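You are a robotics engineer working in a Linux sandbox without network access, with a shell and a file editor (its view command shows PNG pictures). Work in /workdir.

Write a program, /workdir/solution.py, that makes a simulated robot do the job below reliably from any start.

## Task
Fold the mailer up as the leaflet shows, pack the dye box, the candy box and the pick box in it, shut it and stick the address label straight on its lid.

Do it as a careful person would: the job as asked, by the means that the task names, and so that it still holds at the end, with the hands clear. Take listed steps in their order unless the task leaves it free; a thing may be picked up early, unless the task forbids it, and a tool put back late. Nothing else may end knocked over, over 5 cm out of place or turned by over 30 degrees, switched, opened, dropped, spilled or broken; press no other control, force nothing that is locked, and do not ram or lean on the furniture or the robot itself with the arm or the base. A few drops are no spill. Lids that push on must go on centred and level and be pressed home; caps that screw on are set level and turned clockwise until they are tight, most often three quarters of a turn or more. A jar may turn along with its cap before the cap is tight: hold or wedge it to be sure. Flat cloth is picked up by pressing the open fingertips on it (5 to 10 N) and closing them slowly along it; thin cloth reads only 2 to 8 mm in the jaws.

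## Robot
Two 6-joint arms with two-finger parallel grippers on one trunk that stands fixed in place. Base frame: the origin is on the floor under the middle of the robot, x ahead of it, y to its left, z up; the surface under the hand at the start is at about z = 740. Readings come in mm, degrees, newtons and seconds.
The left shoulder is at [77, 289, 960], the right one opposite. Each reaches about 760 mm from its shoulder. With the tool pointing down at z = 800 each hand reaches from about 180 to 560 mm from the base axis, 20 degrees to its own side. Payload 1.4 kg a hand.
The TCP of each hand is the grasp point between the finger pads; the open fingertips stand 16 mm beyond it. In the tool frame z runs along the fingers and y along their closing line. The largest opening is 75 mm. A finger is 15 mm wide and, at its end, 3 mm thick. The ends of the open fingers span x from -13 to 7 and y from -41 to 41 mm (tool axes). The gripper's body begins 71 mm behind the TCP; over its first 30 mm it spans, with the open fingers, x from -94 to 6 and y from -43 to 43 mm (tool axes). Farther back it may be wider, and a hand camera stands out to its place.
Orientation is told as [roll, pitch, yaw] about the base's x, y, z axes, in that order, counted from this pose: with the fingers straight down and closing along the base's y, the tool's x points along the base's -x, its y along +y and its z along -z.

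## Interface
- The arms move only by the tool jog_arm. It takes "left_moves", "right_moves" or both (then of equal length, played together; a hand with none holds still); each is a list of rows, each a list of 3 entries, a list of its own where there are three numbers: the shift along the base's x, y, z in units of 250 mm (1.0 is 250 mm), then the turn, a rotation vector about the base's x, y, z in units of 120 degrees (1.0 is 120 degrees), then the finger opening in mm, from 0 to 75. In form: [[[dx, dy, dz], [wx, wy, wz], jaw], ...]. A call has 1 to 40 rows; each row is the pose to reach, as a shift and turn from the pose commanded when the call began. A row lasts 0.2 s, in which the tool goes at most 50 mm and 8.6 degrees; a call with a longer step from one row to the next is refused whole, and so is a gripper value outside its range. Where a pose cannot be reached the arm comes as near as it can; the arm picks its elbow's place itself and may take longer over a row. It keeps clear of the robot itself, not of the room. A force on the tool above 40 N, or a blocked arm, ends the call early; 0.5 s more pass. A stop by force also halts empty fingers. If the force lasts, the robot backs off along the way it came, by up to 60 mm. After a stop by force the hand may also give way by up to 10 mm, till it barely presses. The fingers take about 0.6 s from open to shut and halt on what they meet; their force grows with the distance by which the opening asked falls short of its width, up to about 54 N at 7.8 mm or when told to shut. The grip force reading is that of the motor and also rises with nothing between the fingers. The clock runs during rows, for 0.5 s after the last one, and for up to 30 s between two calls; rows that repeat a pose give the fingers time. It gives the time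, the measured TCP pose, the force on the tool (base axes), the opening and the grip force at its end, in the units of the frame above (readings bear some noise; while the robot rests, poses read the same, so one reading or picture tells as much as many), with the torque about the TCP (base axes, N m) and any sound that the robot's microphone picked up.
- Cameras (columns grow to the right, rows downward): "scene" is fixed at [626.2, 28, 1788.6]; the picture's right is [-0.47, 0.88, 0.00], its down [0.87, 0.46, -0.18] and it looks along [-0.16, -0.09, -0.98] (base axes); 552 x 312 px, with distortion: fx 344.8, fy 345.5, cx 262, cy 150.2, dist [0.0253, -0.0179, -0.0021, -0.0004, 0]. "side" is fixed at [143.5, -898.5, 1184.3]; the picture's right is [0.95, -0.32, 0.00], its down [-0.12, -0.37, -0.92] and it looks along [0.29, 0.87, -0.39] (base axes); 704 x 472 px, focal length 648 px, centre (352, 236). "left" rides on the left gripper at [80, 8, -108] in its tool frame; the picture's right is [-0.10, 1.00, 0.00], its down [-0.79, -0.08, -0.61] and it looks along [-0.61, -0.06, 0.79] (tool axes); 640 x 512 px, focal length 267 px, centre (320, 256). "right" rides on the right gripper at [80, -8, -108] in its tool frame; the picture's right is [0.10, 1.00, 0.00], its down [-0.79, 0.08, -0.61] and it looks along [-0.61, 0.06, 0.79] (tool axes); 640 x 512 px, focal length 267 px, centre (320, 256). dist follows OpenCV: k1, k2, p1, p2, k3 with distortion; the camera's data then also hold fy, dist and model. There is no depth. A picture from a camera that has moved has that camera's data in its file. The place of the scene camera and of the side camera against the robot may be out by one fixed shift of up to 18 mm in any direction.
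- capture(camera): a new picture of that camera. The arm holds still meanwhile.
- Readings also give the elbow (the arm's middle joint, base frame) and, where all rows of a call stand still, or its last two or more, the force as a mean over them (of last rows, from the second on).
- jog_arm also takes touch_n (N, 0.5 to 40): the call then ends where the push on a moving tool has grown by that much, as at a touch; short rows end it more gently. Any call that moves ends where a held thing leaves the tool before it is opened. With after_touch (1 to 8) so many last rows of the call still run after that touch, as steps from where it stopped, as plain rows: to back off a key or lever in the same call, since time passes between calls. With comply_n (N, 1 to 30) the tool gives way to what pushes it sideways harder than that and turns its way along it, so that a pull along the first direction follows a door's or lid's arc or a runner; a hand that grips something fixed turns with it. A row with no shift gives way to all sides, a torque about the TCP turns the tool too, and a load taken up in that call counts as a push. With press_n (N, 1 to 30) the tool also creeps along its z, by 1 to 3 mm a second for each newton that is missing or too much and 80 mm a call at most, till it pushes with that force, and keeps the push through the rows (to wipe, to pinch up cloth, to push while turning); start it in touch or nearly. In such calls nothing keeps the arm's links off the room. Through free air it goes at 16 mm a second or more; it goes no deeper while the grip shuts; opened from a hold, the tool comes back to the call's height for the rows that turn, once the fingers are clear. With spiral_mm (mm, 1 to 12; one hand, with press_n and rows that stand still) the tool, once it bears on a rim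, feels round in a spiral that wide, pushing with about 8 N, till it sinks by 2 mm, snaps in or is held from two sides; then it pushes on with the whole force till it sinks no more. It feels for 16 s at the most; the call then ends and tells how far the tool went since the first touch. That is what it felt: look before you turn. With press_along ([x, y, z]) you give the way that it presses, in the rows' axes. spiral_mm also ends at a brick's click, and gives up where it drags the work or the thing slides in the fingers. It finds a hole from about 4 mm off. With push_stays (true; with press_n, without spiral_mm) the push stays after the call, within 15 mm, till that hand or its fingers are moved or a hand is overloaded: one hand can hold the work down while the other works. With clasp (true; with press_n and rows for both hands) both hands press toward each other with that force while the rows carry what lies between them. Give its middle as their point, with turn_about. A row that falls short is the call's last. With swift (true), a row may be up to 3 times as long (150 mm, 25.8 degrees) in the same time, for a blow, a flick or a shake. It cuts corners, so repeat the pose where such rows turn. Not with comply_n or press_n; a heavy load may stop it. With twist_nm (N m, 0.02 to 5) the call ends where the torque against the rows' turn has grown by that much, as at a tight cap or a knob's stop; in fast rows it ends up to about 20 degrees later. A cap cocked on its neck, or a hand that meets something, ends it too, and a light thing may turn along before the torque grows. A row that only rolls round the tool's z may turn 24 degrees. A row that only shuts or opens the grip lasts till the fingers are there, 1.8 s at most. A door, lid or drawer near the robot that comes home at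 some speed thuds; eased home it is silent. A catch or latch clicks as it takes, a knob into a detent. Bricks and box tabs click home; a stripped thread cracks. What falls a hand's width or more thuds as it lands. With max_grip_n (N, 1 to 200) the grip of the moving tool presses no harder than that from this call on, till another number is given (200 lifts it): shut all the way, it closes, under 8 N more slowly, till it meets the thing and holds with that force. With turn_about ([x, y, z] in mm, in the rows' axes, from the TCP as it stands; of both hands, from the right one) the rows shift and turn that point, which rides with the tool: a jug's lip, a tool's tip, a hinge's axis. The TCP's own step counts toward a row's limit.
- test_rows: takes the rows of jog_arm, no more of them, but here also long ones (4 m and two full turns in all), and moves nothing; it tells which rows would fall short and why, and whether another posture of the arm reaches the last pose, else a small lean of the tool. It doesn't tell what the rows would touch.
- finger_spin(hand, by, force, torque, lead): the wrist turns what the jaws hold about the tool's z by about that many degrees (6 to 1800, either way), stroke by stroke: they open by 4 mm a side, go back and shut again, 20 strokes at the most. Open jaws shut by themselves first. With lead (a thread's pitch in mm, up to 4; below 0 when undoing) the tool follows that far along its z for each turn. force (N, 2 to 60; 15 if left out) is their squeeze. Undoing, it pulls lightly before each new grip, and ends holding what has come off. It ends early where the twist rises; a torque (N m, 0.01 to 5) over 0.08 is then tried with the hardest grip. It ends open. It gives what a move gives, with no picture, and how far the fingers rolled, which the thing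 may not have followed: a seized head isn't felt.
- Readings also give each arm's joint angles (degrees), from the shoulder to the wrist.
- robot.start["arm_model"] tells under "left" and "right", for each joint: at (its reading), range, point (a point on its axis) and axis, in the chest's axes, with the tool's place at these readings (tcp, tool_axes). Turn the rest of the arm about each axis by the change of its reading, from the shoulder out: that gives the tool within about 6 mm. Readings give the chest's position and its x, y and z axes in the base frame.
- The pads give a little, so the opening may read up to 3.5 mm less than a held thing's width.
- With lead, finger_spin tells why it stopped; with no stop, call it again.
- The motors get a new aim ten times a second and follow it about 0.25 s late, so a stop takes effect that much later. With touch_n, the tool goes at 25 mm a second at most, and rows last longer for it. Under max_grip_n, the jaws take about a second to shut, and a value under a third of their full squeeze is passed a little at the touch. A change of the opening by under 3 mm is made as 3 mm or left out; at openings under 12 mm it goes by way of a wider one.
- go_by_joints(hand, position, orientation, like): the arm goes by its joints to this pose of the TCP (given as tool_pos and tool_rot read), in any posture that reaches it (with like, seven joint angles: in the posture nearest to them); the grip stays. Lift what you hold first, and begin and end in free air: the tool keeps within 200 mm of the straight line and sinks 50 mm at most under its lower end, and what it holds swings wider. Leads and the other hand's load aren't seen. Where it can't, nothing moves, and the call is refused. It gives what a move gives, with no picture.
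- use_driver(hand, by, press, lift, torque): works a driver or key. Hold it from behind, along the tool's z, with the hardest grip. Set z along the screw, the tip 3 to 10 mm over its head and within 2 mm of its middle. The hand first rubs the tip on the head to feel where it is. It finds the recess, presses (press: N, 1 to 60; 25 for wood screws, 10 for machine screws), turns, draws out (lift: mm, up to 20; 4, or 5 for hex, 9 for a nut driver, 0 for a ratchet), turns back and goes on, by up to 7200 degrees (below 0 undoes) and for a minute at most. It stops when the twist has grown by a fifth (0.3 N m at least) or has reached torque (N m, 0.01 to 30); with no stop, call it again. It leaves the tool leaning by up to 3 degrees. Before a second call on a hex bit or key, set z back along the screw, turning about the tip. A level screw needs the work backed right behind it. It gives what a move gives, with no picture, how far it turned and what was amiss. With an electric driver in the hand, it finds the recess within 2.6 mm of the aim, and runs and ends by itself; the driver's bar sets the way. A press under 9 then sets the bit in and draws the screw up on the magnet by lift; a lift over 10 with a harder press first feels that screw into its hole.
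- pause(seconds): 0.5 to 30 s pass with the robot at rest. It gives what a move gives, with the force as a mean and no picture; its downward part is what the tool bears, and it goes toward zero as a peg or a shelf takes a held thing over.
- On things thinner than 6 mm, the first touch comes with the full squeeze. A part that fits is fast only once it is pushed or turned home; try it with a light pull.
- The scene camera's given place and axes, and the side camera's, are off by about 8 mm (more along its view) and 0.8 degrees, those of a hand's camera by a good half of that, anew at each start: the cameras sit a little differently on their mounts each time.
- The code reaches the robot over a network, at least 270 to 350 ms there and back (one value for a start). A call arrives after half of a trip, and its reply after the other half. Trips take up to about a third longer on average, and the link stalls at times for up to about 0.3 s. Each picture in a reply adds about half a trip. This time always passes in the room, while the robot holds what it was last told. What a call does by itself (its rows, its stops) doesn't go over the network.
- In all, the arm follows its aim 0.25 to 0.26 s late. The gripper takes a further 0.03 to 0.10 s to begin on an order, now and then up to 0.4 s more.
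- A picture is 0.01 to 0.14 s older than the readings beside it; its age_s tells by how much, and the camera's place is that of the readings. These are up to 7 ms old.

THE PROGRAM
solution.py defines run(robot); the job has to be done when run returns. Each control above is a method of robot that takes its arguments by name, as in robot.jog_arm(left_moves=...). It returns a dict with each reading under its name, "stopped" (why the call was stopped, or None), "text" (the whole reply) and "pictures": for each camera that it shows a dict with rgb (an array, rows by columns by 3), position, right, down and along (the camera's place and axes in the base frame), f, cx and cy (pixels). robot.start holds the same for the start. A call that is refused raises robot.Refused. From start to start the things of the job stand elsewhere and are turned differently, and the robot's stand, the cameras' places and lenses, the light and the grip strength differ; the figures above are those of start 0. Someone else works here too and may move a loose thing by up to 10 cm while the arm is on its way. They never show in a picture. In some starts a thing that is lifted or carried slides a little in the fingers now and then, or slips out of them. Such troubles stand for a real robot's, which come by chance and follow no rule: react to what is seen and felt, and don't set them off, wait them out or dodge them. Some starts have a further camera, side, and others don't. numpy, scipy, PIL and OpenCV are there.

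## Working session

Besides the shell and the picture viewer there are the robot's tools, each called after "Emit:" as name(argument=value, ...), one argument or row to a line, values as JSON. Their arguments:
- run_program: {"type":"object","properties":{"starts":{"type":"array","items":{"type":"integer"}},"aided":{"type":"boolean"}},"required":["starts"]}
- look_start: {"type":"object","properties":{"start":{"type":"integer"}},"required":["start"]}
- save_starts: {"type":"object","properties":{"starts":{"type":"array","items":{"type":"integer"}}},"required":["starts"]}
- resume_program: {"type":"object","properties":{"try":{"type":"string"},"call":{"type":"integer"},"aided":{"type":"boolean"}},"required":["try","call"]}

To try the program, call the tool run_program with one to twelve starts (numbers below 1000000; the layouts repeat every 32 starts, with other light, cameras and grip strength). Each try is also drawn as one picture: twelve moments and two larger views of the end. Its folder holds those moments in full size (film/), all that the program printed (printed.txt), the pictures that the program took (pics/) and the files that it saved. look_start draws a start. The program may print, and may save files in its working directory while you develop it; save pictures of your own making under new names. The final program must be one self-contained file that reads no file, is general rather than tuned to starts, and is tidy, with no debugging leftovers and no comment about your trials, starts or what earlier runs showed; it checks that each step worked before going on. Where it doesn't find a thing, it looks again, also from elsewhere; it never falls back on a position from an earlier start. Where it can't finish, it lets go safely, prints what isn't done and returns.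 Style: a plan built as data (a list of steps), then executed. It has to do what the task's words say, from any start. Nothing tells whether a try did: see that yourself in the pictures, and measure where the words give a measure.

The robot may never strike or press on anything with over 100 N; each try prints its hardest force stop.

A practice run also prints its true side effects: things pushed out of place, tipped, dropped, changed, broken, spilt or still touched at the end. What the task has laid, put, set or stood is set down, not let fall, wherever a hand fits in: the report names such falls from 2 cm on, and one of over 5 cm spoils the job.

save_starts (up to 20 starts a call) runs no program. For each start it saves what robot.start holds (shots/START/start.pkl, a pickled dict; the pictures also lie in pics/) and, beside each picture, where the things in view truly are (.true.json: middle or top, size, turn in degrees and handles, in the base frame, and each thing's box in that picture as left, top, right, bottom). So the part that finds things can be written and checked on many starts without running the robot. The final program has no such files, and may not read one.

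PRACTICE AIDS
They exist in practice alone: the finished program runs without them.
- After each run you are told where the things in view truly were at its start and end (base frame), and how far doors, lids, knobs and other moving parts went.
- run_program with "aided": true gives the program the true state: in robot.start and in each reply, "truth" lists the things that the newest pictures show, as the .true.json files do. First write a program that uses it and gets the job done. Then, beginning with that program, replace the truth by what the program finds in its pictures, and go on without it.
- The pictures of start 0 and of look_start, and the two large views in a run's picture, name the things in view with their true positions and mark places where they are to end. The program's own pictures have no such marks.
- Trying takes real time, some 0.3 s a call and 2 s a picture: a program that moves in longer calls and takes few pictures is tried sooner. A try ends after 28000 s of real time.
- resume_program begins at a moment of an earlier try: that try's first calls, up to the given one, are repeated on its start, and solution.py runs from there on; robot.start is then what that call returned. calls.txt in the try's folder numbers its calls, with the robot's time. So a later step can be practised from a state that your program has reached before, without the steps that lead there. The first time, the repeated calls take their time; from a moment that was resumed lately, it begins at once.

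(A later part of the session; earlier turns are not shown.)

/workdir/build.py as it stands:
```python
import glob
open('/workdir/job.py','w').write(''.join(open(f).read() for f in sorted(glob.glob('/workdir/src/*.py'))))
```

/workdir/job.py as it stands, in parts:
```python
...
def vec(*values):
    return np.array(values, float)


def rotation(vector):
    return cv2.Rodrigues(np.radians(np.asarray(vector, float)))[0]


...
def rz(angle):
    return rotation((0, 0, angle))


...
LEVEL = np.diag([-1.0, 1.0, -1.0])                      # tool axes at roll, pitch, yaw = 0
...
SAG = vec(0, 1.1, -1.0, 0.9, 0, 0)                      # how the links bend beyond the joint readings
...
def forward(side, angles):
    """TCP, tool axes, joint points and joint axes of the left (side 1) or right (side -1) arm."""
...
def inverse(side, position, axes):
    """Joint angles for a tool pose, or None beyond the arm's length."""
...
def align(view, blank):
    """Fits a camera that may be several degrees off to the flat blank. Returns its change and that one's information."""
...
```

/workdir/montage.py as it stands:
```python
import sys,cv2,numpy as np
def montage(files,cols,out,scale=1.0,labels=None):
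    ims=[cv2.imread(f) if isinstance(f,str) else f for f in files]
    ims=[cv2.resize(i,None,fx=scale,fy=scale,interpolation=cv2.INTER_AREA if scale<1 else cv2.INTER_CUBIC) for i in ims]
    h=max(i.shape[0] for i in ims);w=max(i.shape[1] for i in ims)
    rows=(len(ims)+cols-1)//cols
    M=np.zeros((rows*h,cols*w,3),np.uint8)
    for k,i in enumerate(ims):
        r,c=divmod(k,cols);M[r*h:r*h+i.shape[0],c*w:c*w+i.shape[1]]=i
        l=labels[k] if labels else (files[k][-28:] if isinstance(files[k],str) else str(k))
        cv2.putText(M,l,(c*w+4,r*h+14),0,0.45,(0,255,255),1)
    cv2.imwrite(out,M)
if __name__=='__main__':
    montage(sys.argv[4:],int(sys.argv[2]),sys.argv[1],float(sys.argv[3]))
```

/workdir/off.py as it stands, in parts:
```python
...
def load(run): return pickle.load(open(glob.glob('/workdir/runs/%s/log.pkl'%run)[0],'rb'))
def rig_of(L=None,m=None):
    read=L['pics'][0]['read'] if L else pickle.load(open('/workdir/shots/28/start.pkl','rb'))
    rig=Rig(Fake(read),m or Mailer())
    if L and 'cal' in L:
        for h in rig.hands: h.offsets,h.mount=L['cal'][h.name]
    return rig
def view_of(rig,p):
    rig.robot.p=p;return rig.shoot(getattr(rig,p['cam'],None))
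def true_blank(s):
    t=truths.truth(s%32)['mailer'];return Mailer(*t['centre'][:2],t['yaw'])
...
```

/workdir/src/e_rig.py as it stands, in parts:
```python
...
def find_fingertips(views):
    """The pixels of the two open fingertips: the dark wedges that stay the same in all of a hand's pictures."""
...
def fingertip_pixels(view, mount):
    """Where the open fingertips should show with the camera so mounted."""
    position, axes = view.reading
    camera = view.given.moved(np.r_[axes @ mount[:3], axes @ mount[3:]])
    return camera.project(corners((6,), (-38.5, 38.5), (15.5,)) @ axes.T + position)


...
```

Emit:
run_program(
  starts=[0,1,2,14,15,19,27,29],
  aided=true,
)

```text
start 0: the program ran to its end; ended at 68 s after 43 calls; force stops 0; side effects: none; picture: runs/108_start0/film.png
truly, at the start (base frame, mm): mailer middle [522.0, -44.0, 741.0], turned 79.0 degrees; dye box middle [301.0, 245.0, 748.0], turned -142.0 degrees; mailer inside top [518.0, -43.0, 743.0], turned 79.0 degrees; candy box middle [424.0, 231.0, 748.0], turned 67.0 degrees; pick box middle [357.0, -392.0, 748.0], turned 43.0 degrees; address label middle [571.0, -367.0, 815.0], turned -100.0 degrees; mailer left back ear middle [407.0, -150.0, 741.0], turned to 0.0 degrees (shut 90.0, open 0.0); mailer left lid wing middle [316.0, -124.0, 741.0], turned to 0.0 degrees (shut 90.0, open 0.0); mailer right lid wing middle [362.0, 108.0, 741.0], turned to 0.0 degrees (shut 90.0, open 0.0); mailer left outer wall middle [495.0, -180.0, 741.0], turned to -0.0 degrees (shut 90.0, open 0.0); mailer left wall top middle [488.0, -218.0, 741.0], turned to 0.0 degrees (shut 90.0, open 0.0); mailer left inner wall middle [481.0, -255.0, 741.0], turned to 0.0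 degrees (shut 90.0, open 0.0); mailer back wall middle [430.0, -26.0, 741.0], turned to -0.0 degrees (shut 90.0, open 0.0); mailer lid middle [339.0, -8.0, 741.0], turned to -0.0 degrees (shut 90.0, open 0.0); mailer tuck flap middle [252.0, 9.0, 741.0], turned to -0.0 degrees (shut 90.0, open 0.0); mailer right back ear middle [455.0, 98.0, 741.0], turned to 0.0 degrees (shut 90.0, open 0.0)
truly, at the end (base frame, mm): mailer middle [522.0, -44.0, 741.0], turned 79.0 degrees; dye box middle [301.0, 245.0, 748.0], turned -142.0 degrees; mailer inside top [518.0, -43.0, 743.0], turned 79.0 degrees; candy box middle [424.0, 231.0, 748.0], turned 67.0 degrees; pick box middle [357.0, -392.0, 748.0], turned 43.0 degrees; address label middle [571.0, -367.0, 815.0], turned -100.0 degrees; fresh egg middle [318.0, 356.0, 772.0], turned -90.0 degrees; fresh egg middle [390.0, 356.0, 772.0], turned -90.0 degrees; fresh egg middle [318.0, 418.0, 772.0], turned -90.0 degrees; fresh egg middle [390.0, 418.0, 772.0], turned -90.0 degrees; pulp tray middle [354.0, 418.0, 749.0], turned -90.0 degrees; fresh egg middle [318.0, 480.0, 772.0], turned -90.0 degrees; fresh egg middle [390.0, 480.0, 772.0], turned -90.0 degrees; mailer left inner wall middle [481.0, -255.0, 741.0], turned to 0.0 degrees (shut 90.0, open 0.0); rack handle middle [307.0, 555.0, 762.0], turned -90.0 degrees; cooker lid middle [537.0, 428.0, 778.0], turned -88.0 degrees
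truly, parts that move: mailer left back ear turns from 90 (shut) to 0 (open) degrees: 0 at the start, 0 to 0 on the way, 0 at the end; mailer left lid wing turns from 90 (shut) to 0 (open) degrees: 0 at the start, 0 to 0 on the way, 0 at the end; mailer right lid wing turns from 90 (shut) to 0 (open) degrees: 0 at the start, 0 to 0 on the way, 0 at the end; mailer left outer wall turns from 90 (shut) to 0 (open) degrees: -0 at the start, -0 to -0 on the way, -0 at the end; mailer left wall top turns from 90 (shut) to 0 (open) degrees: 0 at the start, 0 to 0 on the way, 0 at the end; mailer left inner wall turns from 90 (shut) to 0 (open) degrees: 0 at the start, 0 to 0 on the way, 0 at the end; mailer back wall turns from 90 (shut) to 0 (open) degrees: -0 at the start, -0 to -0 on the way, -0 at the end; mailer lid turns from 90 (shut) to 0 (open) degrees: -0 at the start, -0 to -0 on the way, -0 at the end
[516.1 -39.1  79.4] 19 rms 1.50 101s

start 1: the program ran to its end; ended at 68 s after 43 calls; force stops 0; side effects: none; picture: runs/108_start1/film.png
truly, at the start (base frame, mm): mailer middle [521.0, -17.0, 741.0], turned 122.0 degrees; dye box middle [288.0, 94.0, 748.0], turned 103.0 degrees; mailer inside top [517.0, -19.0, 743.0], turned 122.0 degrees; candy box middle [382.0, 253.0, 748.0], turned -131.0 degrees; pick box middle [309.0, -342.0, 748.0], turned 108.0 degrees; address label middle [439.0, -350.0, 815.0], turned -115.0 degrees; mailer right back ear middle [375.0, 41.0, 741.0], turned to 0.0 degrees (shut 90.0, open 0.0); mailer right inner wall middle [406.0, 165.0, 741.0], turned to 0.0 degrees (shut 90.0, open 0.0); mailer right wall top middle [426.0, 133.0, 741.0], turned to 0.0 degrees (shut 90.0, open 0.0); mailer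 right lid wing middle [300.0, -16.0, 741.0], turned to 0.0 degrees (shut 90.0, open 0.0); mailer right outer wall middle [447.0, 100.0, 741.0], turned to -0.0 degrees (shut 90.0, open 0.0); mailer tuck flap middle [288.0, -164.0, 741.0], turned to -0.0 degrees (shut 90.0, open 0.0); mailer left lid wing middle [426.0, -216.0, 741.0], turned to 0.0 degrees (shut 90.0, open 0.0); mailer lid middle [363.0, -116.0, 741.0], turned to -0.0 degrees (shut 90.0, open 0.0); mailer right front ear middle [532.0, 139.0, 741.0], turned to -0.0 degrees (shut 90.0, open 0.0); mailer back wall middle [441.0, -67.0, 741.0], turned to -0.0 degrees (shut 90.0, open 0.0)
truly, at the end (base frame, mm): mailer middle [521.0, -17.0, 741.0], turned 122.0 degrees; dye box middle [288.0, 94.0, 748.0], turned 103.0 degrees; mailer inside top [517.0, -19.0, 743.0], turned 122.0 degrees; candy box middle [382.0, 253.0, 748.0], turned -131.0 degrees; pick box middle [309.0, -342.0, 748.0], turned 108.0 degrees; address label middle [439.0, -350.0, 815.0], turned -115.0 degrees; fresh egg middle [340.0, 356.0, 772.0], turned -90.0 degrees; fresh egg middle [268.0, 356.0, 772.0], turned -90.0 degrees; fresh egg middle [340.0, 418.0, 772.0], turned -90.0 degrees; fresh egg middle [268.0, 418.0, 772.0], turned -90.0 degrees; pulp tray middle [304.0, 418.0, 749.0], turned -90.0 degrees; fresh egg middle [340.0, 480.0, 772.0], turned -90.0 degrees; label feeder middle [471.0, -365.0, 777.0], turned -115.0 degrees; fresh egg middle [268.0, 480.0, 772.0], turned -90.0 degrees; cooker lid middle [487.0, 428.0, 778.0], turned -88.0 degrees; mailer left lid wing middle [426.0, -216.0, 741.0], turned to 0.0 degrees (shut 90.0, open 0.0)
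truly, parts that move: mailer right back ear turns from 90 (shut) to 0 (open) degrees: 0 at the start, 0 to 0 on the way, 0 at the end; mailer right inner wall turns from 90 (shut) to 0 (open) degrees: 0 at the start, 0 to 0 on the way, 0 at the end; mailer right wall top turns from 90 (shut) to 0 (open) degrees: 0 at the start, 0 to 0 on the way, 0 at the end; mailer right lid wing turns from 90 (shut) to 0 (open) degrees: 0 at the start, 0 to 0 on the way, 0 at the end; mailer right outer wall turns from 90 (shut) to 0 (open) degrees: -0 at the start, -0 to -0 on the way, -0 at the end; mailer tuck flap turns from 90 (shut) to 0 (open) degrees: -0 at the start, -0 to -0 on the way, -0 at the end; mailer left lid wing turns from 90 (shut) to 0 (open) degrees: 0 at the start, 0 to 0 on the way, 0 at the end; mailer lid turns from 90 (shut) to 0 (open) degrees: -0 at the start, -0 to -0 on the way, -0 at the end
[509.7 -14.9 122.4] 19 rms 1.07 103s

start 2: the program ran to its end; ended at 68 s after 45 calls; force stops 0; side effects: none; picture: runs/108_start2/film.png
truly, at the start (base frame, mm): mailer middle [328.0, -88.0, 741.0], turned -100.0 degrees; dye box middle [214.0, 207.0, 748.0], turned -166.0 degrees; mailer inside top [332.0, -88.0, 743.0], turned -100.0 degrees; candy box middle [497.0, 121.0, 748.0], turned -159.0 degrees; pick box middle [346.0, -429.0, 748.0], turned 7.0 degrees; address label middle [457.0, -404.0, 815.0], turned -84.0 degrees; mailer left front ear middle [259.0, 53.0, 741.0], turned to -0.0 degrees (shut 90.0, open 0.0); mailer left outer wall middle [353.0, 49.0, 741.0], turned to -0.0 degrees (shut 90.0, open 0.0); mailer front wall middle [235.0, -71.0, 741.0], turned to 0.0 degrees (shut 90.0, open 0.0);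 mailer left wall top middle [360.0, 86.0, 741.0], turned to 0.0 degrees (shut 90.0, open 0.0); mailer left inner wall middle [366.0, 123.0, 741.0], turned to 0.0 degrees (shut 90.0, open 0.0); mailer right wall top middle [296.0, -262.0, 741.0], turned to 0.0 degrees (shut 90.0, open 0.0); mailer right outer wall middle [303.0, -224.0, 741.0], turned to -0.0 degrees (shut 90.0, open 0.0); mailer right inner wall middle [289.0, -299.0, 741.0], turned to 0.0 degrees (shut 90.0, open 0.0); mailer left back ear middle [442.0, 20.0, 741.0], turned to 0.0 degrees (shut 90.0, open 0.0); mailer right back ear middle [396.0, -229.0, 741.0], turned to 0.0 degrees (shut 90.0, open 0.0)
truly, at the end (base frame, mm): mailer middle [328.0, -88.0, 741.0], turned -100.0 degrees; dye box middle [214.0, 207.0, 748.0], turned -166.0 degrees; mailer inside top [332.0, -88.0, 743.0], turned -100.0 degrees; candy box middle [497.0, 121.0, 748.0], turned -159.0 degrees; pick box middle [346.0, -429.0, 748.0], turned 7.0 degrees; address label middle [457.0, -404.0, 815.0], turned -84.0 degrees; fresh egg middle [290.0, 368.0, 772.0], turned -90.0 degrees; fresh egg middle [290.0, 306.0, 772.0], turned -90.0 degrees; fresh egg middle [290.0, 430.0, 772.0], turned -90.0 degrees; cooker lid middle [437.0, 378.0, 778.0], turned -88.0 degrees; fresh egg middle [218.0, 368.0, 772.0], turned -90.0 degrees; fresh egg middle [218.0, 306.0, 772.0], turned -90.0 degrees; mailer right inner wall middle [289.0, -299.0, 741.0], turned to 0.0 degrees (shut 90.0, open 0.0); pulp tray middle [254.0, 368.0, 749.0], turned -90.0 degrees; mailer right wall top middle [296.0, -262.0, 741.0], turned to 0.0 degrees (shut 90.0, open 0.0); fresh egg middle [218.0, 430.0, 772.0], turned -90.0 degrees
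truly, parts that move: mailer left front ear turns from 90 (shut) to 0 (open) degrees: -0 at the start, -0 to -0 on the way, -0 at the end; mailer left outer wall turns from 90 (shut) to 0 (open) degrees: -0 at the start, -0 to -0 on the way, -0 at the end; mailer front wall turns from 90 (shut) to 0 (open) degrees: 0 at the start, 0 to 0 on the way, 0 at the end; mailer left wall top turns from 90 (shut) to 0 (open) degrees: 0 at the start, 0 to 0 on the way, 0 at the end; mailer left inner wall turns from 90 (shut) to 0 (open) degrees: 0 at the start, 0 to 0 on the way, 0 at the end; mailer right wall top turns from 90 (shut) to 0 (open) degrees: 0 at the start, 0 to 0 on the way, 0 at the end; mailer right outer wall turns from 90 (shut) to 0 (open) degrees: -0 at the start, -0 to -0 on the way, -0 at the end; mailer right inner wall turns from 90 (shut) to 0 (open) degrees: 0 at the start, 0 to 0 on the way, 0 at the end
[ 338.   -92.2 -101.5] 20 rms 1.42 102s

start 14: the program ran to its end; ended at 69 s after 43 calls; force stops 0; side effects: none; picture: runs/108_start14/film.png
truly, at the start (base frame, mm): mailer middle [476.0, -186.0, 741.0], turned 14.0 degrees; dye box middle [282.0, 76.0, 748.0], turned -79.0 degrees; mailer inside top [475.0, -182.0, 743.0], turned 14.0 degrees; candy box middle [692.0, 82.0, 748.0], turned 125.0 degrees; pick box middle [341.0, -442.0, 748.0], turned 95.0 degrees; address label middle [537.0, -398.0, 815.0], turned -88.0 degrees; mailer left front ear middle [375.0, -305.0, 741.0], turned to -0.0 degrees (shut 90.0, open 0.0); mailer left lid wing middle [318.0, -32.0, 741.0], turned to 0.0 degrees (shut 90.0, open 0.0); mailer left outer wall middle [341.0, -218.0, 741.0], turned to -0.0 degrees (shut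 90.0, open 0.0); mailer left wall top middle [304.0, -227.0, 741.0], turned to -0.0 degrees (shut 90.0, open 0.0); mailer left inner wall middle [267.0, -236.0, 741.0], turned to -0.0 degrees (shut 90.0, open 0.0); mailer front wall middle [498.0, -277.0, 741.0], turned to 0.0 degrees (shut 90.0, open 0.0); label feeder middle [572.0, -397.0, 777.0], turned -88.0 degrees; mailer tuck flap middle [412.0, 82.0, 741.0], turned to -0.0 degrees (shut 90.0, open 0.0); mailer left back ear middle [331.0, -125.0, 741.0], turned to 0.0 degrees (shut 90.0, open 0.0); mailer lid middle [432.0, -4.0, 741.0], turned to -0.0 degrees (shut 90.0, open 0.0)
truly, at the end (base frame, mm): mailer middle [476.0, -186.0, 741.0], turned 14.0 degrees; dye box middle [282.0, 76.0, 748.0], turned -79.0 degrees; mailer inside top [475.0, -182.0, 743.0], turned 14.0 degrees; candy box middle [692.0, 82.0, 748.0], turned 125.0 degrees; pick box middle [341.0, -442.0, 748.0], turned 95.0 degrees; address label middle [537.0, -398.0, 815.0], turned -88.0 degrees; fresh egg middle [318.0, 368.0, 772.0], turned -90.0 degrees; fresh egg middle [318.0, 306.0, 772.0], turned -90.0 degrees; fresh egg middle [390.0, 368.0, 772.0], turned -90.0 degrees; fresh egg middle [390.0, 306.0, 772.0], turned -90.0 degrees; fresh egg middle [318.0, 430.0, 772.0], turned -90.0 degrees; pulp tray middle [354.0, 368.0, 749.0], turned -90.0 degrees; fresh egg middle [390.0, 430.0, 772.0], turned -90.0 degrees; mailer left front ear middle [375.0, -305.0, 741.0], turned to -0.0 degrees (shut 90.0, open 0.0); mailer left wall top middle [304.0, -227.0, 741.0], turned to -0.0 degrees (shut 90.0, open 0.0); mailer left outer wall middle [341.0, -218.0, 741.0], turned to -0.0 degrees (shut 90.0, open 0.0)
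truly, parts that move: mailer left front ear turns from 90 (shut) to 0 (open) degrees: -0 at the start, -0 to -0 on the way, -0 at the end; mailer left lid wing turns from 90 (shut) to 0 (open) degrees: 0 at the start, 0 to 0 on the way, 0 at the end; mailer left outer wall turns from 90 (shut) to 0 (open) degrees: -0 at the start, -0 to -0 on the way, -0 at the end; mailer left wall top turns from 90 (shut) to 0 (open) degrees: -0 at the start, -0 to -0 on the way, -0 at the end; mailer left inner wall turns from 90 (shut) to 0 (open) degrees: -0 at the start, -0 to -0 on the way, -0 at the end; mailer front wall turns from 90 (shut) to 0 (open) degrees: 0 at the start, 0 to 0 on the way, 0 at the end; mailer tuck flap turns from 90 (shut) to 0 (open) degrees: -0 at the start, -0 to -0 on the way, -0 at the end; mailer left back ear turns from 90 (shut) to 0 (open) degrees: 0 at the start, 0 to 0 on the way, 0 at the end
[ 474.9 -184.4   13.6] 19 rms 1.23 103s

start 15: the program ran to its end; ended at 65 s after 41 calls; force stops 0; side effects: none; picture: runs/108_start15/film.png
truly, at the start (base frame, mm): mailer middle [478.0, -156.0, 741.0], turned -108.0 degrees; dye box middle [541.0, 154.0, 748.0], turned -116.0 degrees; mailer inside top [481.0, -157.0, 743.0], turned -108.0 degrees; candy box middle [685.0, 100.0, 748.0], turned 16.0 degrees; pick box middle [513.0, -445.0, 748.0], turned 111.0 degrees; address label middle [698.0, -420.0, 815.0], turned -94.0 degrees; fresh egg middle [418.0, 430.0, 772.0], turned -90.0 degrees; fresh egg middle [418.0, 368.0, 772.0], turned -90.0 degrees; fresh egg middle [418.0, 306.0, 772.0], turned -90.0 degrees; rack handle middle [407.0, 505.0, 762.0], turned -90.0 degrees; pulp tray middle [454.0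, 368.0, 749.0], turned -90.0 degrees; fresh egg middle [490.0, 430.0, 772.0], turned -90.0 degrees; fresh egg middle [490.0, 368.0, 772.0], turned -90.0 degrees; fresh egg middle [490.0, 306.0, 772.0], turned -90.0 degrees; mailer right front ear middle [351.0, -249.0, 741.0], turned to -0.0 degrees (shut 90.0, open 0.0); mailer front wall middle [388.0, -128.0, 741.0], turned to 0.0 degrees (shut 90.0, open 0.0)
truly, at the end (base frame, mm): mailer middle [478.0, -156.0, 741.0], turned -108.0 degrees; dye box middle [541.0, 154.0, 748.0], turned -116.0 degrees; mailer inside top [481.0, -157.0, 743.0], turned -108.0 degrees; candy box middle [685.0, 100.0, 748.0], turned 16.0 degrees; pick box middle [513.0, -445.0, 748.0], turned 111.0 degrees; address label middle [698.0, -420.0, 815.0], turned -94.0 degrees; fresh egg middle [418.0, 368.0, 772.0], turned -90.0 degrees; fresh egg middle [418.0, 306.0, 772.0], turned -90.0 degrees; fresh egg middle [418.0, 430.0, 772.0], turned -90.0 degrees; mailer right inner wall middle [413.0, -361.0, 741.0], turned to 0.0 degrees (shut 90.0, open 0.0); mailer right front ear middle [351.0, -249.0, 741.0], turned to -0.0 degrees (shut 90.0, open 0.0); mailer right wall top middle [424.0, -325.0, 741.0], turned to 0.0 degrees (shut 90.0, open 0.0); mailer right outer wall middle [436.0, -288.0, 741.0], turned to -0.0 degrees (shut 90.0, open 0.0); pulp tray middle [454.0, 368.0, 749.0], turned -90.0 degrees; fresh egg middle [490.0, 368.0, 772.0], turned -90.0 degrees; fresh egg middle [490.0, 306.0, 772.0], turned -90.0 degrees
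truly, parts that move: mailer right front ear turns from 90 (shut) to 0 (open) degrees: -0 at the start, -0 to -0 on the way, -0 at the end; mailer front wall turns from 90 (shut) to 0 (open) degrees: 0 at the start, 0 to 0 on the way, 0 at the end; mailer right inner wall turns from 90 (shut) to 0 (open) degrees: 0 at the start, 0 to 0 on the way, 0 at the end; mailer right wall top turns from 90 (shut) to 0 (open) degrees: 0 at the start, 0 to 0 on the way, 0 at the end; mailer right outer wall turns from 90 (shut) to 0 (open) degrees: -0 at the start, -0 to -0 on the way, -0 at the end; mailer right back ear turns from 90 (shut) to 0 (open) degrees: 0 at the start, 0 to 0 on the way, 0 at the end; mailer back wall turns from 90 (shut) to 0 (open) degrees: -0 at the start, -0 to -0 on the way, -0 at the end; mailer left front ear turns from 90 (shut) to 0 (open) degrees: -0 at the start, -0 to -0 on the way, -0 at the end
[ 486.4 -149.7 -106.7] 18 rms 1.64 95s

start 19: the program ran to its end; ended at 76 s after 49 calls; force stops 0; side effects: none; picture: runs/108_start19/film.png
truly, at the start (base frame, mm): mailer middle [275.0, -99.0, 741.0], turned -71.0 degrees; dye box middle [326.0, 264.0, 748.0], turned 16.0 degrees; mailer inside top [279.0, -98.0, 743.0], turned -71.0 degrees; candy box middle [488.0, 242.0, 748.0], turned -106.0 degrees; pick box middle [222.0, -395.0, 748.0], turned -68.0 degrees; address label middle [420.0, -352.0, 815.0], turned -98.0 degrees; mailer left outer wall middle [230.0, 31.0, 741.0], turned to -0.0 degrees (shut 90.0, open 0.0); mailer right outer wall middle [321.0, -230.0, 741.0], turned to -0.0 degrees (shut 90.0, open 0.0); mailer left back ear middle [322.0, 50.0, 741.0], turned to 0.0 degrees (shut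 90.0, open 0.0); mailer left wall top middle [218.0, 68.0, 741.0], turned to 0.0 degrees (shut 90.0, open 0.0); mailer right back ear middle [404.0, -189.0, 741.0], turned to 0.0 degrees (shut 90.0, open 0.0); mailer right wall top middle [333.0, -267.0, 741.0], turned to 0.0 degrees (shut 90.0, open 0.0); mailer left inner wall middle [205.0, 103.0, 741.0], turned to 0.0 degrees (shut 90.0, open 0.0); mailer right inner wall middle [345.0, -302.0, 741.0], turned to 0.0 degrees (shut 90.0, open 0.0); mailer right front ear middle [229.0, -249.0, 741.0], turned to -0.0 degrees (shut 90.0, open 0.0); mailer back wall middle [364.0, -69.0, 741.0], turned to -0.0 degrees (shut 90.0, open 0.0)
truly, at the end (base frame, mm): mailer middle [275.0, -99.0, 741.0], turned -71.0 degrees; dye box middle [326.0, 264.0, 748.0], turned 16.0 degrees; mailer inside top [279.0, -98.0, 743.0], turned -71.0 degrees; candy box middle [488.0, 242.0, 748.0], turned -106.0 degrees; pick box middle [222.0, -395.0, 748.0], turned -68.0 degrees; address label middle [420.0, -352.0, 815.0], turned -98.0 degrees; fresh egg middle [290.0, 356.0, 772.0], turned -90.0 degrees; fresh egg middle [290.0, 418.0, 772.0], turned -90.0 degrees; fresh egg middle [218.0, 356.0, 772.0], turned -90.0 degrees; mailer right inner wall middle [345.0, -302.0, 741.0], turned to 0.0 degrees (shut 90.0, open 0.0); label feeder middle [455.0, -357.0, 777.0], turned -98.0 degrees; mailer right wall top middle [333.0, -267.0, 741.0], turned to 0.0 degrees (shut 90.0, open 0.0); fresh egg middle [218.0, 418.0, 772.0], turned -90.0 degrees; cooker lid middle [437.0, 428.0, 778.0], turned -88.0 degrees; pulp tray middle [254.0, 418.0, 749.0], turned -90.0 degrees; fresh egg middle [290.0, 480.0, 772.0], turned -90.0 degrees
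truly, parts that move: mailer left outer wall turns from 90 (shut) to 0 (open) degrees: -0 at the start, -0 to -0 on the way, -0 at the end; mailer right outer wall turns from 90 (shut) to 0 (open) degrees: -0 at the start, -0 to -0 on the way, -0 at the end; mailer left back ear turns from 90 (shut) to 0 (open) degrees: 0 at the start, 0 to 0 on the way, 0 at the end; mailer left wall top turns from 90 (shut) to 0 (open) degrees: 0 at the start, 0 to 0 on the way, 0 at the end; mailer right back ear turns from 90 (shut) to 0 (open) degrees: 0 at the start, 0 to 0 on the way, 0 at the end; mailer right wall top turns from 90 (shut) to 0 (open) degrees: 0 at the start, 0 to 0 on the way, 0 at the end; mailer left inner wall turns from 90 (shut) to 0 (open) degrees: 0 at the start, 0 to 0 on the way, 0 at the end; mailer right inner wall turns from 90 (shut) to 0 (open) degrees: 0 at the start, 0 to 0 on the way, 0 at the end
[284.3 -94.4 -70. ] 22 rms 1.21 114s

start 27: the program ran to its end; ended at 69 s after 43 calls; force stops 0; side effects: none; picture: runs/108_start27/film.png
truly, at the start (base frame, mm): mailer middle [320.0, -134.0, 741.0], turned -99.0 degrees; dye box middle [214.0, 136.0, 748.0], turned 129.0 degrees; mailer inside top [324.0, -134.0, 743.0], turned -99.0 degrees; candy box middle [519.0, 64.0, 748.0], turned -149.0 degrees; pick box middle [203.0, -453.0, 748.0], turned 71.0 degrees; address label middle [449.0, -407.0, 815.0], turned -101.0 degrees; mailer left front ear middle [247.0, 5.0, 741.0], turned to -0.0 degrees (shut 90.0, open 0.0); mailer left outer wall middle [340.0, 3.0, 741.0], turned to -0.0 degrees (shut 90.0, open 0.0); mailer left wall top middle [346.0, 41.0, 741.0], turned to 0.0 degrees (shut 90.0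, open 0.0); mailer left inner wall middle [351.0, 79.0, 741.0], turned to 0.0 degrees (shut 90.0, open 0.0); mailer front wall middle [227.0, -120.0, 741.0], turned to 0.0 degrees (shut 90.0, open 0.0); mailer left back ear middle [430.0, -22.0, 741.0], turned to 0.0 degrees (shut 90.0, open 0.0); mailer right outer wall middle [299.0, -271.0, 741.0], turned to -0.0 degrees (shut 90.0, open 0.0); mailer right wall top middle [294.0, -308.0, 741.0], turned to 0.0 degrees (shut 90.0, open 0.0); mailer right inner wall middle [288.0, -346.0, 741.0], turned to 0.0 degrees (shut 90.0, open 0.0); mailer right back ear middle [393.0, -272.0, 741.0], turned to 0.0 degrees (shut 90.0, open 0.0)
truly, at the end (base frame, mm): mailer middle [320.0, -134.0, 741.0], turned -99.0 degrees; dye box middle [214.0, 136.0, 748.0], turned 129.0 degrees; mailer inside top [324.0, -134.0, 743.0], turned -99.0 degrees; candy box middle [519.0, 64.0, 748.0], turned -149.0 degrees; pick box middle [203.0, -453.0, 748.0], turned 71.0 degrees; address label middle [449.0, -407.0, 815.0], turned -101.0 degrees; fresh egg middle [290.0, 318.0, 772.0], turned -90.0 degrees; fresh egg middle [290.0, 380.0, 772.0], turned -90.0 degrees; fresh egg middle [290.0, 256.0, 772.0], turned -90.0 degrees; water beaker middle [332.0, 438.0, 773.0], turned -90.0 degrees; cooker lid middle [437.0, 328.0, 778.0], turned -88.0 degrees; fresh egg middle [218.0, 318.0, 772.0], turned -90.0 degrees; mailer right inner wall middle [288.0, -346.0, 741.0], turned to 0.0 degrees (shut 90.0, open 0.0); fresh egg middle [218.0, 380.0, 772.0], turned -90.0 degrees; mailer right wall top middle [294.0, -308.0, 741.0], turned to 0.0 degrees (shut 90.0, open 0.0); pulp tray middle [254.0, 318.0, 749.0], turned -90.0 degrees
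truly, parts that move: mailer left front ear turns from 90 (shut) to 0 (open) degrees: -0 at the start, -0 to -0 on the way, -0 at the end; mailer left outer wall turns from 90 (shut) to 0 (open) degrees: -0 at the start, -0 to -0 on the way, -0 at the end; mailer left wall top turns from 90 (shut) to 0 (open) degrees: 0 at the start, 0 to 0 on the way, 0 at the end; mailer left inner wall turns from 90 (shut) to 0 (open) degrees: 0 at the start, 0 to 0 on the way, 0 at the end; mailer front wall turns from 90 (shut) to 0 (open) degrees: 0 at the start, 0 to 0 on the way, 0 at the end; mailer left back ear turns from 90 (shut) to 0 (open) degrees: 0 at the start, 0 to 0 on the way, 0 at the end; mailer right outer wall turns from 90 (shut) to 0 (open) degrees: -0 at the start, -0 to -0 on the way, -0 at the end; mailer right wall top turns from 90 (shut) to 0 (open) degrees: 0 at the start, 0 to 0 on the way, 0 at the end
[ 321.9 -128.9  -97.7] 19 rms 1.59 99s

start 29: the program ran to its end; ended at 75 s after 49 calls; force stops 0; side effects: none; picture: runs/108_start29/film.png
truly, at the start (base frame, mm): mailer middle [331.0, -44.0, 741.0], turned -89.0 degrees; dye box middle [292.0, 270.0, 748.0], turned -143.0 degrees; mailer inside top [335.0, -44.0, 743.0], turned -89.0 degrees; candy box middle [452.0, 290.0, 748.0], turned 154.0 degrees; pick box middle [266.0, -345.0, 748.0], turned 47.0 degrees; address label middle [457.0, -257.0, 815.0], turned -96.0 degrees; mailer left outer wall middle [327.0, 94.0, 741.0], turned to -0.0 degrees (shut 90.0, open 0.0); mailer right wall top middle [335.0, -221.0, 741.0], turned to 0.0 degrees (shut 90.0, open 0.0); mailer right outer wall middle [334.0, -183.0, 741.0], turned to -0.0 degrees (shut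 90.0, open 0.0); mailer left wall top middle [326.0, 133.0, 741.0], turned to 0.0 degrees (shut 90.0, open 0.0); mailer right inner wall middle [336.0, -259.0, 741.0], turned to 0.0 degrees (shut 90.0, open 0.0); mailer left inner wall middle [325.0, 170.0, 741.0], turned to 0.0 degrees (shut 90.0, open 0.0); mailer left front ear middle [235.0, 80.0, 741.0], turned to -0.0 degrees (shut 90.0, open 0.0); mailer left back ear middle [420.0, 85.0, 741.0], turned to 0.0 degrees (shut 90.0, open 0.0); mailer right back ear middle [427.0, -168.0, 741.0], turned to 0.0 degrees (shut 90.0, open 0.0); mailer right front ear middle [241.0, -173.0, 741.0], turned to -0.0 degrees (shut 90.0, open 0.0)
truly, at the end (base frame, mm): mailer middle [331.0, -44.0, 741.0], turned -89.0 degrees; dye box middle [292.0, 270.0, 748.0], turned -143.0 degrees; mailer inside top [335.0, -44.0, 743.0], turned -89.0 degrees; candy box middle [452.0, 290.0, 748.0], turned 154.0 degrees; pick box middle [266.0, -345.0, 748.0], turned 47.0 degrees; address label middle [457.0, -257.0, 815.0], turned -96.0 degrees; fresh egg middle [290.0, 406.0, 772.0], turned -90.0 degrees; fresh egg middle [218.0, 406.0, 772.0], turned -90.0 degrees; fresh egg middle [290.0, 468.0, 772.0], turned -90.0 degrees; mailer right inner wall middle [336.0, -259.0, 741.0], turned to 0.0 degrees (shut 90.0, open 0.0); mailer right wall top middle [335.0, -221.0, 741.0], turned to 0.0 degrees (shut 90.0, open 0.0); fresh egg middle [218.0, 468.0, 772.0], turned -90.0 degrees; cooker lid middle [437.0, 478.0, 778.0], turned -88.0 degrees; label feeder middle [492.0, -260.0, 777.0], turned -96.0 degrees; pulp tray middle [254.0, 468.0, 749.0], turned -90.0 degrees; mailer right outer wall middle [334.0, -183.0, 741.0],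 turned to -0.0 degrees (shut 90.0, open 0.0)
truly, parts that move: mailer left outer wall turns from 90 (shut) to 0 (open) degrees: -0 at the start, -0 to -0 on the way, -0 at the end; mailer right wall top turns from 90 (shut) to 0 (open) degrees: 0 at the start, 0 to 0 on the way, 0 at the end; mailer right outer wall turns from 90 (shut) to 0 (open) degrees: -0 at the start, -0 to -0 on the way, -0 at the end; mailer left wall top turns from 90 (shut) to 0 (open) degrees: 0 at the start, 0 to 0 on the way, 0 at the end; mailer right inner wall turns from 90 (shut) to 0 (open) degrees: 0 at the start, 0 to 0 on the way, 0 at the end; mailer left inner wall turns from 90 (shut) to 0 (open) degrees: 0 at the start, 0 to 0 on the way, 0 at the end; mailer left front ear turns from 90 (shut) to 0 (open) degrees: -0 at the start, -0 to -0 on the way, -0 at the end; mailer left back ear turns from 90 (shut) to 0 (open) degrees: 0 at the start, 0 to 0 on the way, 0 at the end
[325.7 -51.2 -90.5] 22 rms 1.24 115s
```

```bash
cd /workdir; cat > t.py <<'E'
from off import *
D={}
for s in (0,1,2,14,15,19,27,29):
    L=load('108_start%d'%s);rig=rig_of(L);b=true_blank(s);o=[];V={'left':[],'right':[]}
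    for p in L['pics']:
        if p['cam']=='scene': continue
        v=view_of(rig,p);V[p['cam']].append(v);f,H,n=align(v,b)
        mv=[m for m in L['moves'] if m['n']<p['n']]
        h=v.hand;qs=[inverse(h.side,vec(*m['read'][h.name+'_tool_pos']),Rotation.from_euler('xyz',m['read'][h.name+'_tool_rot'],degrees=True).as_matrix()@LEVEL) for m in mv[-2:]]
        if n>90: o.append(dict(side=h.side,reading=v.reading,gp=v.given.position,ga=v.given.axes,fp=f.position,fa=f.axes,H=H,n=n,dq=qs[-1]-qs[0]))
    tips={}
    for h in rig.hands:
        t=find_fingertips(V[h.name]);v=V[h.name][-1];g=copy.copy(v.given)
        for k in('rgb','light','red','blue','redness','card','open'): setattr(g,k,None)
        tips[h.side]=(t,v.reading,g)
    D[s]=(o,tips,b);print(s,[x['n'] for x in o],[None if t[0] is None else 1 for t in tips.values()])
pickle.dump(D,open('v/cal.pkl','wb'))
E
python3 t.py; cat > t2.py <<'E'
from off import *
from types import SimpleNamespace as NS
D=pickle.load(open('v/cal.pkl','rb'))
def gt(side,q):
    p,R,P,Ax=forward(side,q)
    ms=[(1.2,(P[1]+P[2])/2,2),(1.0,(P[2]+P[3])/2,3),(.45,(P[3]+P[4])/2,4),(.4,P[4],5),(.7,P[4]+80*R[:,2]-30*R[:,0],6)]
    return np.array([sum(np.cross(c-P[i],vec(0,0,-9.81*m))@Ax[i] for m,c,n in ms if i<n)/1000 for i in range(6)])
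for s,(o,t,b) in D.items():
    for x in o:
        x['q']=inverse(x['side'],*x['reading']);x['g']=gt(x['side'],x['q']);x['r']=forward(x['side'],x['q'])[:2]
        x['W']=np.linalg.cholesky(np.linalg.inv(np.linalg.inv(x['H']+1e-4*np.eye(6))+np.diag([.7,.7,.7,.15,.15,.15])**2)).T
BL=dict(off=[1.5]*6,mount=[6,4,7,.5,.5,.5],grav=[1e-4,.3,.4,1.5,2,3],tool=[3]*3,base=[5]*3,lash=[.3]*6,gs=[.4]*6,trot=[1.5]*3)
def solve(s,use,free=False,tipw=1):
    o,tips,b=D[s];sig=np.concatenate([BL[k] for k in use]);n=len(sig);sp=np.r_[sig,sig,([99,99,99] if free else [.4,.4,.3])]
    def un(z):
        d={};i=0
        for k in use: d[k]=z[i:i+len(BL[k])];i+=len(BL[k])
        return d
    def res(z,full=False):
        P={1:un(z[:n]),-1:un(z[n:2*n])};e=[z/sp];T=rz(z[-1]);raw=[]
        for side,(t,rd,g) in tips.items():
            if t is not None: e.append((fingertip_pixels(NS(reading=rd,given=g),P[side]['mount'])-t).ravel()/.7*tipw)
        for x in o:
            d=P[x['side']];dq=SAG+d['off']+d.get('grav',0)*x['g']+d.get('lash',0)*np.tanh(x['dq'])+d.get('gs',0)*np.tanh(x['g']*5)
            p,R=forward(x['side'],x['q']+dq)[:2];p=p+R@d.get('tool',np.zeros(3))+d.get('base',0);R=R@rotation(d.get('trot',np.zeros(3)));r,Rr=x['r']
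            cp=p+R@(Rr.T@(x['gp']-r)+d['mount'][:3]);cR=R@rotation(d['mount'][3:])@Rr.T@x['ga']
            cp=b.origin+T.T@(cp-b.origin-vec(z[-3],z[-2],0));ee=np.r_[cp-x['fp'],np.degrees(cv2.Rodrigues(T.T@cR@x['fa'].T)[0].ravel())];e.append(x['W']@ee)
            raw.append(np.r_[ee[:3]+np.cross(np.radians(ee[3:]),p+16*R[:,2]-cp),ee[3:]])
        return (P,np.array(raw),e[1:3]) if full else np.concatenate(e)
    r=least_squares(res,np.zeros(len(sp)),loss='soft_l1',f_scale=2,max_nfev=12);return (r.cost,r.x[-3:],*res(r.x,True))
if __name__=='__main__':
  for use in (('off','mount'),('off','mount','grav'),('off','mount','tool'),('off','mount','base'),('off','mount','lash'),('off','mount','gs'),('off','mount','trot')):
    R=[solve(s,use) for s in D];print(use[2:],[round(r[0]) for r in R],np.median(abs(np.vstack([r[3] for r in R])),0).round(2).tolist())
    A=np.array([r[2][sd][use[-1] if len(use)>2 else 'off'] for r in R for sd in(1,-1)]);print('    mean',A.mean(0).round(2).tolist(),'sd',A.std(0).round(2).tolist())
E
time python3 t2.py
```

```text
0 [149, 160, 147, 206, 157, 194, 191, 215, 151, 219, 184, 185, 203, 182, 207, 171, 144, 213, 213] [1, 1]
1 [141, 158, 133, 161, 200, 163, 171, 229, 179, 225, 171, 167, 149, 147, 209, 175, 99, 223, 191] [1, 1]
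2 [101, 173, 123, 263, 186, 189, 162, 229, 176, 257, 173, 202, 185, 106, 177, 203, 187, 101, 258, 216] [1, 1]
14 [120, 151, 168, 278, 159, 165, 156, 193, 193, 232, 178, 165, 199, 102, 183, 201, 200, 124, 221] [1, 1]
15 [130, 124, 204, 237, 165, 198, 201, 197, 224, 180, 218, 233, 137, 164, 211, 172, 104, 205] [1, 1]
19 [162, 174, 170, 171, 125, 175, 188, 150, 94, 212, 186, 192, 198, 154, 187, 191, 129, 106, 197, 220] [1, 1]
27 [170, 121, 249, 181, 189, 186, 231, 184, 244, 217, 190, 182, 109, 166, 207, 180, 97, 241] [1, 1]
29 [162, 179, 193, 173, 107, 165, 217, 174, 125, 241, 196, 195, 179, 102, 162, 202, 180, 99, 212, 185] [1, 1]
() [139, 126, 146, 84, 158, 125, 114, 146] [0.93, 0.93, 1.13, 0.2, 0.16, 0.11]
    mean [-0.08, -0.89, 0.8, -0.58, 0.34, 0.83] sd [0.88, 0.93, 1.05, 2.23, 1.68, 2.43]
('grav',) [163, 129, 119, 69, 223, 97, 100, 301] [1.01, 1.2, 1.04, 0.19, 0.2, 0.12]
    mean [0.0, 0.04, 0.09, 0.6, 0.27, -0.13] sd [0.0, 0.1, 0.21, 0.5, 1.08, 0.67]
('tool',) [136, 107, 140, 71, 149, 113, 102, 132] [0.99, 0.93, 1.09, 0.2, 0.17, 0.1]
    mean [0.38, -0.4, -2.32] sd [0.91, 0.72, 2.02]
('base',) [108, 73, 105, 77, 122, 80, 98, 103] [0.88, 0.67, 0.88, 0.18, 0.16, 0.11]
    mean [-1.02, -0.57, 2.0] sd [7.91, 2.28, 2.92]
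('lash',) [118, 101, 186, 73, 141, 105, 116, 125] [0.77, 0.79, 0.83, 0.18, 0.19, 0.11]
    mean [0.05, 0.08, 0.04, -0.08, 0.02, -0.03] sd [0.1, 0.13, 0.09, 0.08, 0.11, 0.07]
('gs',) [132, 109, 182, 80, 169, 120, 107, 132] [0.93, 1.03, 1.23, 0.19, 0.16, 0.1]
    mean [-0.0, -0.15, 0.15, 0.28, 0.1, 0.07] sd [0.0, 0.27, 0.29, 0.51, 0.24, 0.11]
('trot',) [135, 108, 143, 83, 155, 125, 112, 150] [1.01, 0.92, 1.07, 0.2, 0.15, 0.1]
    mean [-0.01, -0.27, 0.48] sd [0.26, 0.3, 0.77]
real	1m23.904s
user	1m21.722s
sys	0m0.068s
```

```bash
cd /workdir; cat > t3.py <<'E'
from t2 import *
BL['base']=[10,10,10];BL['off']=[1.5,1.5,1.5,2.5,2.5,2.5]
for s in D:
    c,g,P,raw,te=solve(s,('off','mount','base','lash'))
    print(s,round(c),'base',P[1]['base'],P[-1]['base'],'off',P[1]['off'],P[-1]['off'],'tip',te[0]*.7,te[1]*.7,'max',abs(raw).max(0))
E
time python3 t3.py
```

```text
0 94 base [ 7.5 -4.9  0.7] [ 3.   2.2 -0.1] off [ 0.1 -0.7  1.2  1.2  1.1 -3.5] [ 0.4 -0.8  0.9  0.2  2.1  0.3] tip [ 1.7  0.4 -0.6 -0.3] [ 0.6  0.3 -0.5  0.1] max [3.9 3.5 5.  1.  0.7 0.2]
1 51 base [12.8 -1.6  2.4] [ 7.6  3.4 -2.6] off [ 0.4 -0.7  1.4  1.3  0.6 -3.3] [ 0.5 -0.9  0.5  1.8  3.1  5.4] tip [ 1.4 -0.1 -0.5 -0.1] [ 0.5 -0.1 -1.4  0.3] max [2.4 3.3 5.1 0.4 0.6 0.3]
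2 163 base [-1.2  0.4 -0.7] [-1.1 -0.1 -0.9] off [ 1.  -1.5  1.1 -2.9  0.1 -1.7] [-0.3 -2.   1.8 -2.6 -0.8 -0.2] tip [ 3.   0.6  0.  -0.1] [ 2.3 -4.1 -0.1 -1.8] max [4.5 7.9 7.2 0.7 1.1 0.5]
14 66 base [-4.  -3.1  5.3] [ 1.8 -3.1  5.8] off [-0.7 -0.1  0.8 -1.  -0.1  0. ] [-1.  -1.   1.9 -1.8 -3.   0.8] tip [ 1.3  0.  -0.7 -0.1] [ 0.5  0.1 -1.3  0.1] max [2.2 8.3 6.2 0.6 1.6 0.5]
15 104 base [0.5 3.1 9.3] [-10.6   0.4  -1.8] off [ 0.4  0.2  1.2 -1.8  1.4  2.7] [-1.2 -1.7  1.  -2.9 -2.1  3.7] tip [ 1.1 -0.1 -0.4  0.1] [ 0.1 -0.1 -0.8  0.2] max [4.1 7.  5.8 1.1 0.4 0.4]
19 63 base [0.2 0.  2.9] [-12.4   0.2   0.2] off [ 0.2 -0.7  1.5 -1.   0.6  1. ] [-0.3 -2.   1.7 -3.7 -0.   1.2] tip [ 1.4 -0.  -0.6  0.3] [ 0.6  0.4 -0.1 -0.3] max [3.  4.4 6.3 0.5 0.4 0.4]
27 107 base [ 0.7 -1.4  0.5] [-1.3 -0.2 -0.6] off [-0.3  1.1 -0.5  1.   2.1  1.9] [-0.1 -1.6  1.2 -1.8 -0.3  1. ] tip [ 4.1 -0.  -2.1 -1.6] [ 0.3 -0.3 -1.5  0.1] max [4.2 7.8 3.7 1.1 0.5 0.6]
29 92 base [-0.5  1.  -0.5] [ 5.9  2.7 -0.1] off [ 1.4 -1.1  1.2 -1.8  3.3  4.8] [-1.9 -0.5  0.5  2.6 -1.7  1.1] tip [ 2.5 -0.1 -0.9 -0.1] [-0.6  2.4 -0.5  2.9] max [3.8 4.8 1.5 1.  0.5 0.3]
real	0m16.843s
user	0m24.614s
sys	0m0.112s
```

```bash
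cd /workdir; sed -i 's/(-38.5, 38.5)/(-39.2, 39.2)/' src/e_rig.py; python3 build.py; cat > t3.py <<'E'
from t2 import *
names=['off%d'%i for i in range(6)]+['m'+c for c in'xyzabc']+['grav%d'%i for i in range(6)]+['lash%d'%i for i in range(6)]+['t%d%s'%(i,c) for i in range(7) for c in'xyz']+['r%d%s'%(i,c) for i in range(7) for c in'xyz']
n=len(names)
def pose(x,z):
    side=x['side'];y=300*side;q=x['q']+z[:6]+z[12:18]*x['g']+z[18:24]*np.tanh(x['dq'])
    P=vec((60,y,960),(80,y,960),(80,y,1224),(20,y,1469),(20,y,1543),(20,y,1543),(64,133.7*side,1543));A=vec((0,0,-side),(0,1,0),(0,1,0),(0,1,0),(-side,0,0),(0,1,0),(0,0,0))
    T,t=np.eye(3),np.zeros(3);q=np.r_[q,0]
    for i in range(7):
        pl=T@(P[i]+z[24+3*i:27+3*i])+t;T=T@rotation(z[45+3*i:48+3*i])@rotation(A[i]*q[i]);t=pl-T@P[i]
    p,R=pl,T@vec((1,0,0),(0,0,-side),(0,side,0));r,Rr=x['r']
    return p+R@(Rr.T@(x['gp']-r)+z[6:9]),R@rotation(z[9:12])@Rr.T@x['ga'],p+16*R[:,2]
def lin(s):
    o,tips,b=D[s];c,g,P,raw,te=solve(s,('off','mount'));Z={}
    for sd in P: Z[sd]=np.zeros(n);Z[sd][:6]=SAG+P[sd]['off'];Z[sd][6:12]=P[sd]['mount']
    rows=[]
    for x in o:
        def f(z,g=np.zeros(3)):
            cp,cR,_=pose(x,z);T=rz(g[2]);cp=b.origin+T.T@(cp-b.origin-vec(g[0],g[1],0));return np.r_[cp-x['fp'],np.degrees(cv2.Rodrigues(T.T@cR@x['fa'].T)[0].ravel())]
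        z=Z[x['side']];e=f(z);J=np.array([(f(z+d)-e)/.01 for d in np.eye(n)*.01]).T;G=np.array([(f(z,d)-e)/.01 for d in np.eye(3)*.01]).T
        cp,_,tip=pose(x,z);rows.append(dict(side=x['side'],J=J,G=G,y=J@z-e,C=np.linalg.inv(x['H']+1e-4*np.eye(6)),arm=tip-cp,q=x['q'],n=x['n']))
    for sd,(t,rd,g) in tips.items():
        f=lambda z:(fingertip_pixels(NS(reading=rd,given=g),z[6:12])-t).ravel();z=Z[sd];e=f(z);J=np.array([(f(z+d)-e)/.01 for d in np.eye(n)*.01]).T
        rows.append(dict(side=sd,J=J,G=np.zeros((4,3)),y=J@z-e,C=np.eye(4)*.6**2))
    return rows
pickle.dump((names,{s:lin(s) for s in D}),open('v/lin.pkl','wb'))
E
time python3 t3.py; cat > t4.py <<'E'
import pickle,numpy as np
from scipy.linalg import block_diag
from scipy.optimize import minimize
np.set_printoptions(precision=2,suppress=True,linewidth=200)
names,R=pickle.load(open('v/lin.pkl','rb'));n=len(names);S={}
for s,rows in R.items():
    X=np.vstack([np.hstack([r['J']*(r['side']==1),r['J']*(r['side']==-1),r['G']]) for r in rows]);y=np.concatenate([r['y'] for r in rows])
    C=block_diag(*[r['C'] if 'arm' in r else 0*r['C'] for r in rows]);Ct=block_diag(*[0*r['C'] if 'arm' in r else r['C'] for r in rows])
    Fp=np.concatenate([[1,1,1,0,0,0] if 'arm' in r else [0]*4 for r in rows]);Fr=np.concatenate([[0,0,0,1,1,1] if 'arm' in r else [0]*4 for r in rows])
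    S[s]=X,y,C,Ct,Fp,Fr
mi=[i for i,k in enumerate(names) if k[:4] in('grav','lash')]
sig=np.array([dict(o=1.5,m=3,g=.1,l=.05,t=1.5,r=.3)[k[0]] for k in names]);hp=np.array([1,.7,.15]);mu=np.zeros(n)
def nll(v):
    sig=np.exp(v[:n]);hp=np.exp(v[n:n+3]);mu=np.zeros(n);mu[mi]=v[n+3:];tot=0;g=np.zeros_like(v)
    for X,y,C,Ct,Fp,Fr in S.values():
        var=np.r_[sig,sig,.3,.3,.3]**2;K=X*var@X.T+hp[0]**2*C+Ct+np.diag(Fp*hp[1]**2+Fr*hp[2]**2);Ki=np.linalg.inv(K);r=y-X@np.r_[mu,mu,0,0,0];a=Ki@r
        tot+=.5*(r@a+np.linalg.slogdet(K)[1]);M=Ki-np.outer(a,a);d=((M@X)*X).sum(0)*var;g[:n]+=d[:n]+d[n:2*n]
        g[n]+=hp[0]**2*(M*C).sum();g[n+1]+=hp[1]**2*np.diag(M)@Fp;g[n+2]+=hp[2]**2*np.diag(M)@Fr;xa=-X.T@a;g[n+3:]+=(xa[:n]+xa[n:2*n])[mi]
    return tot,g
r=minimize(nll,np.r_[np.log(sig),np.log(hp),mu[mi]],jac=True,method='L-BFGS-B',options=dict(maxiter=150));v=r.x
print(r.fun,np.exp(v[n:n+3]));print(' '.join('%s %.2f'%(k,s) for k,s in zip(names,np.exp(v[:n])) if s>.03));print('means',v[n+3:])
E
time python3 t4.py
```

```text
124.7588020821151 [1.16 0.55 0.06]
off0 0.09 off1 0.20 off2 0.05 off3 1.84 off4 1.52 off5 2.81 mx 3.51 my 3.29 mz 5.71 grav0 0.10 grav3 0.08 grav4 0.13 grav5 0.09 lash0 0.03 t0x 8.88 t0y 2.29 t0z 0.48 t1x 0.24 t1y 0.24 t1z 0.48 t2x 0.53 t2y 0.24 t2z 1.52 t3x 0.36 t3y 0.24 t3z 0.12 t4x 0.39 t4y 0.24 t4z 0.39 t5x 0.39 t5y 0.96 t5z 0.45 t6x 1.04 t6y 0.96 r0x 0.23 r0y 1.12 r0z 0.44 r1x 0.12 r1y 0.57 r1z 0.54 r2x 0.12 r2y 0.14 r3y 0.30 r4x 0.30 r4y 0.27 r4z 0.04 r5x 0.30 r5y 0.31 r6x 0.30 r6y 0.21 r6z 0.46
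means [ 0.    0.05  0.09  0.47  0.66 -0.45 -0.03 -0.05 -0.01  0.02 -0.07 -0.05]
real	0m11.979s
user	0m11.669s
sys	0m0.080s

real	0m5.165s
user	0m8.219s
sys	0m0.078s
```

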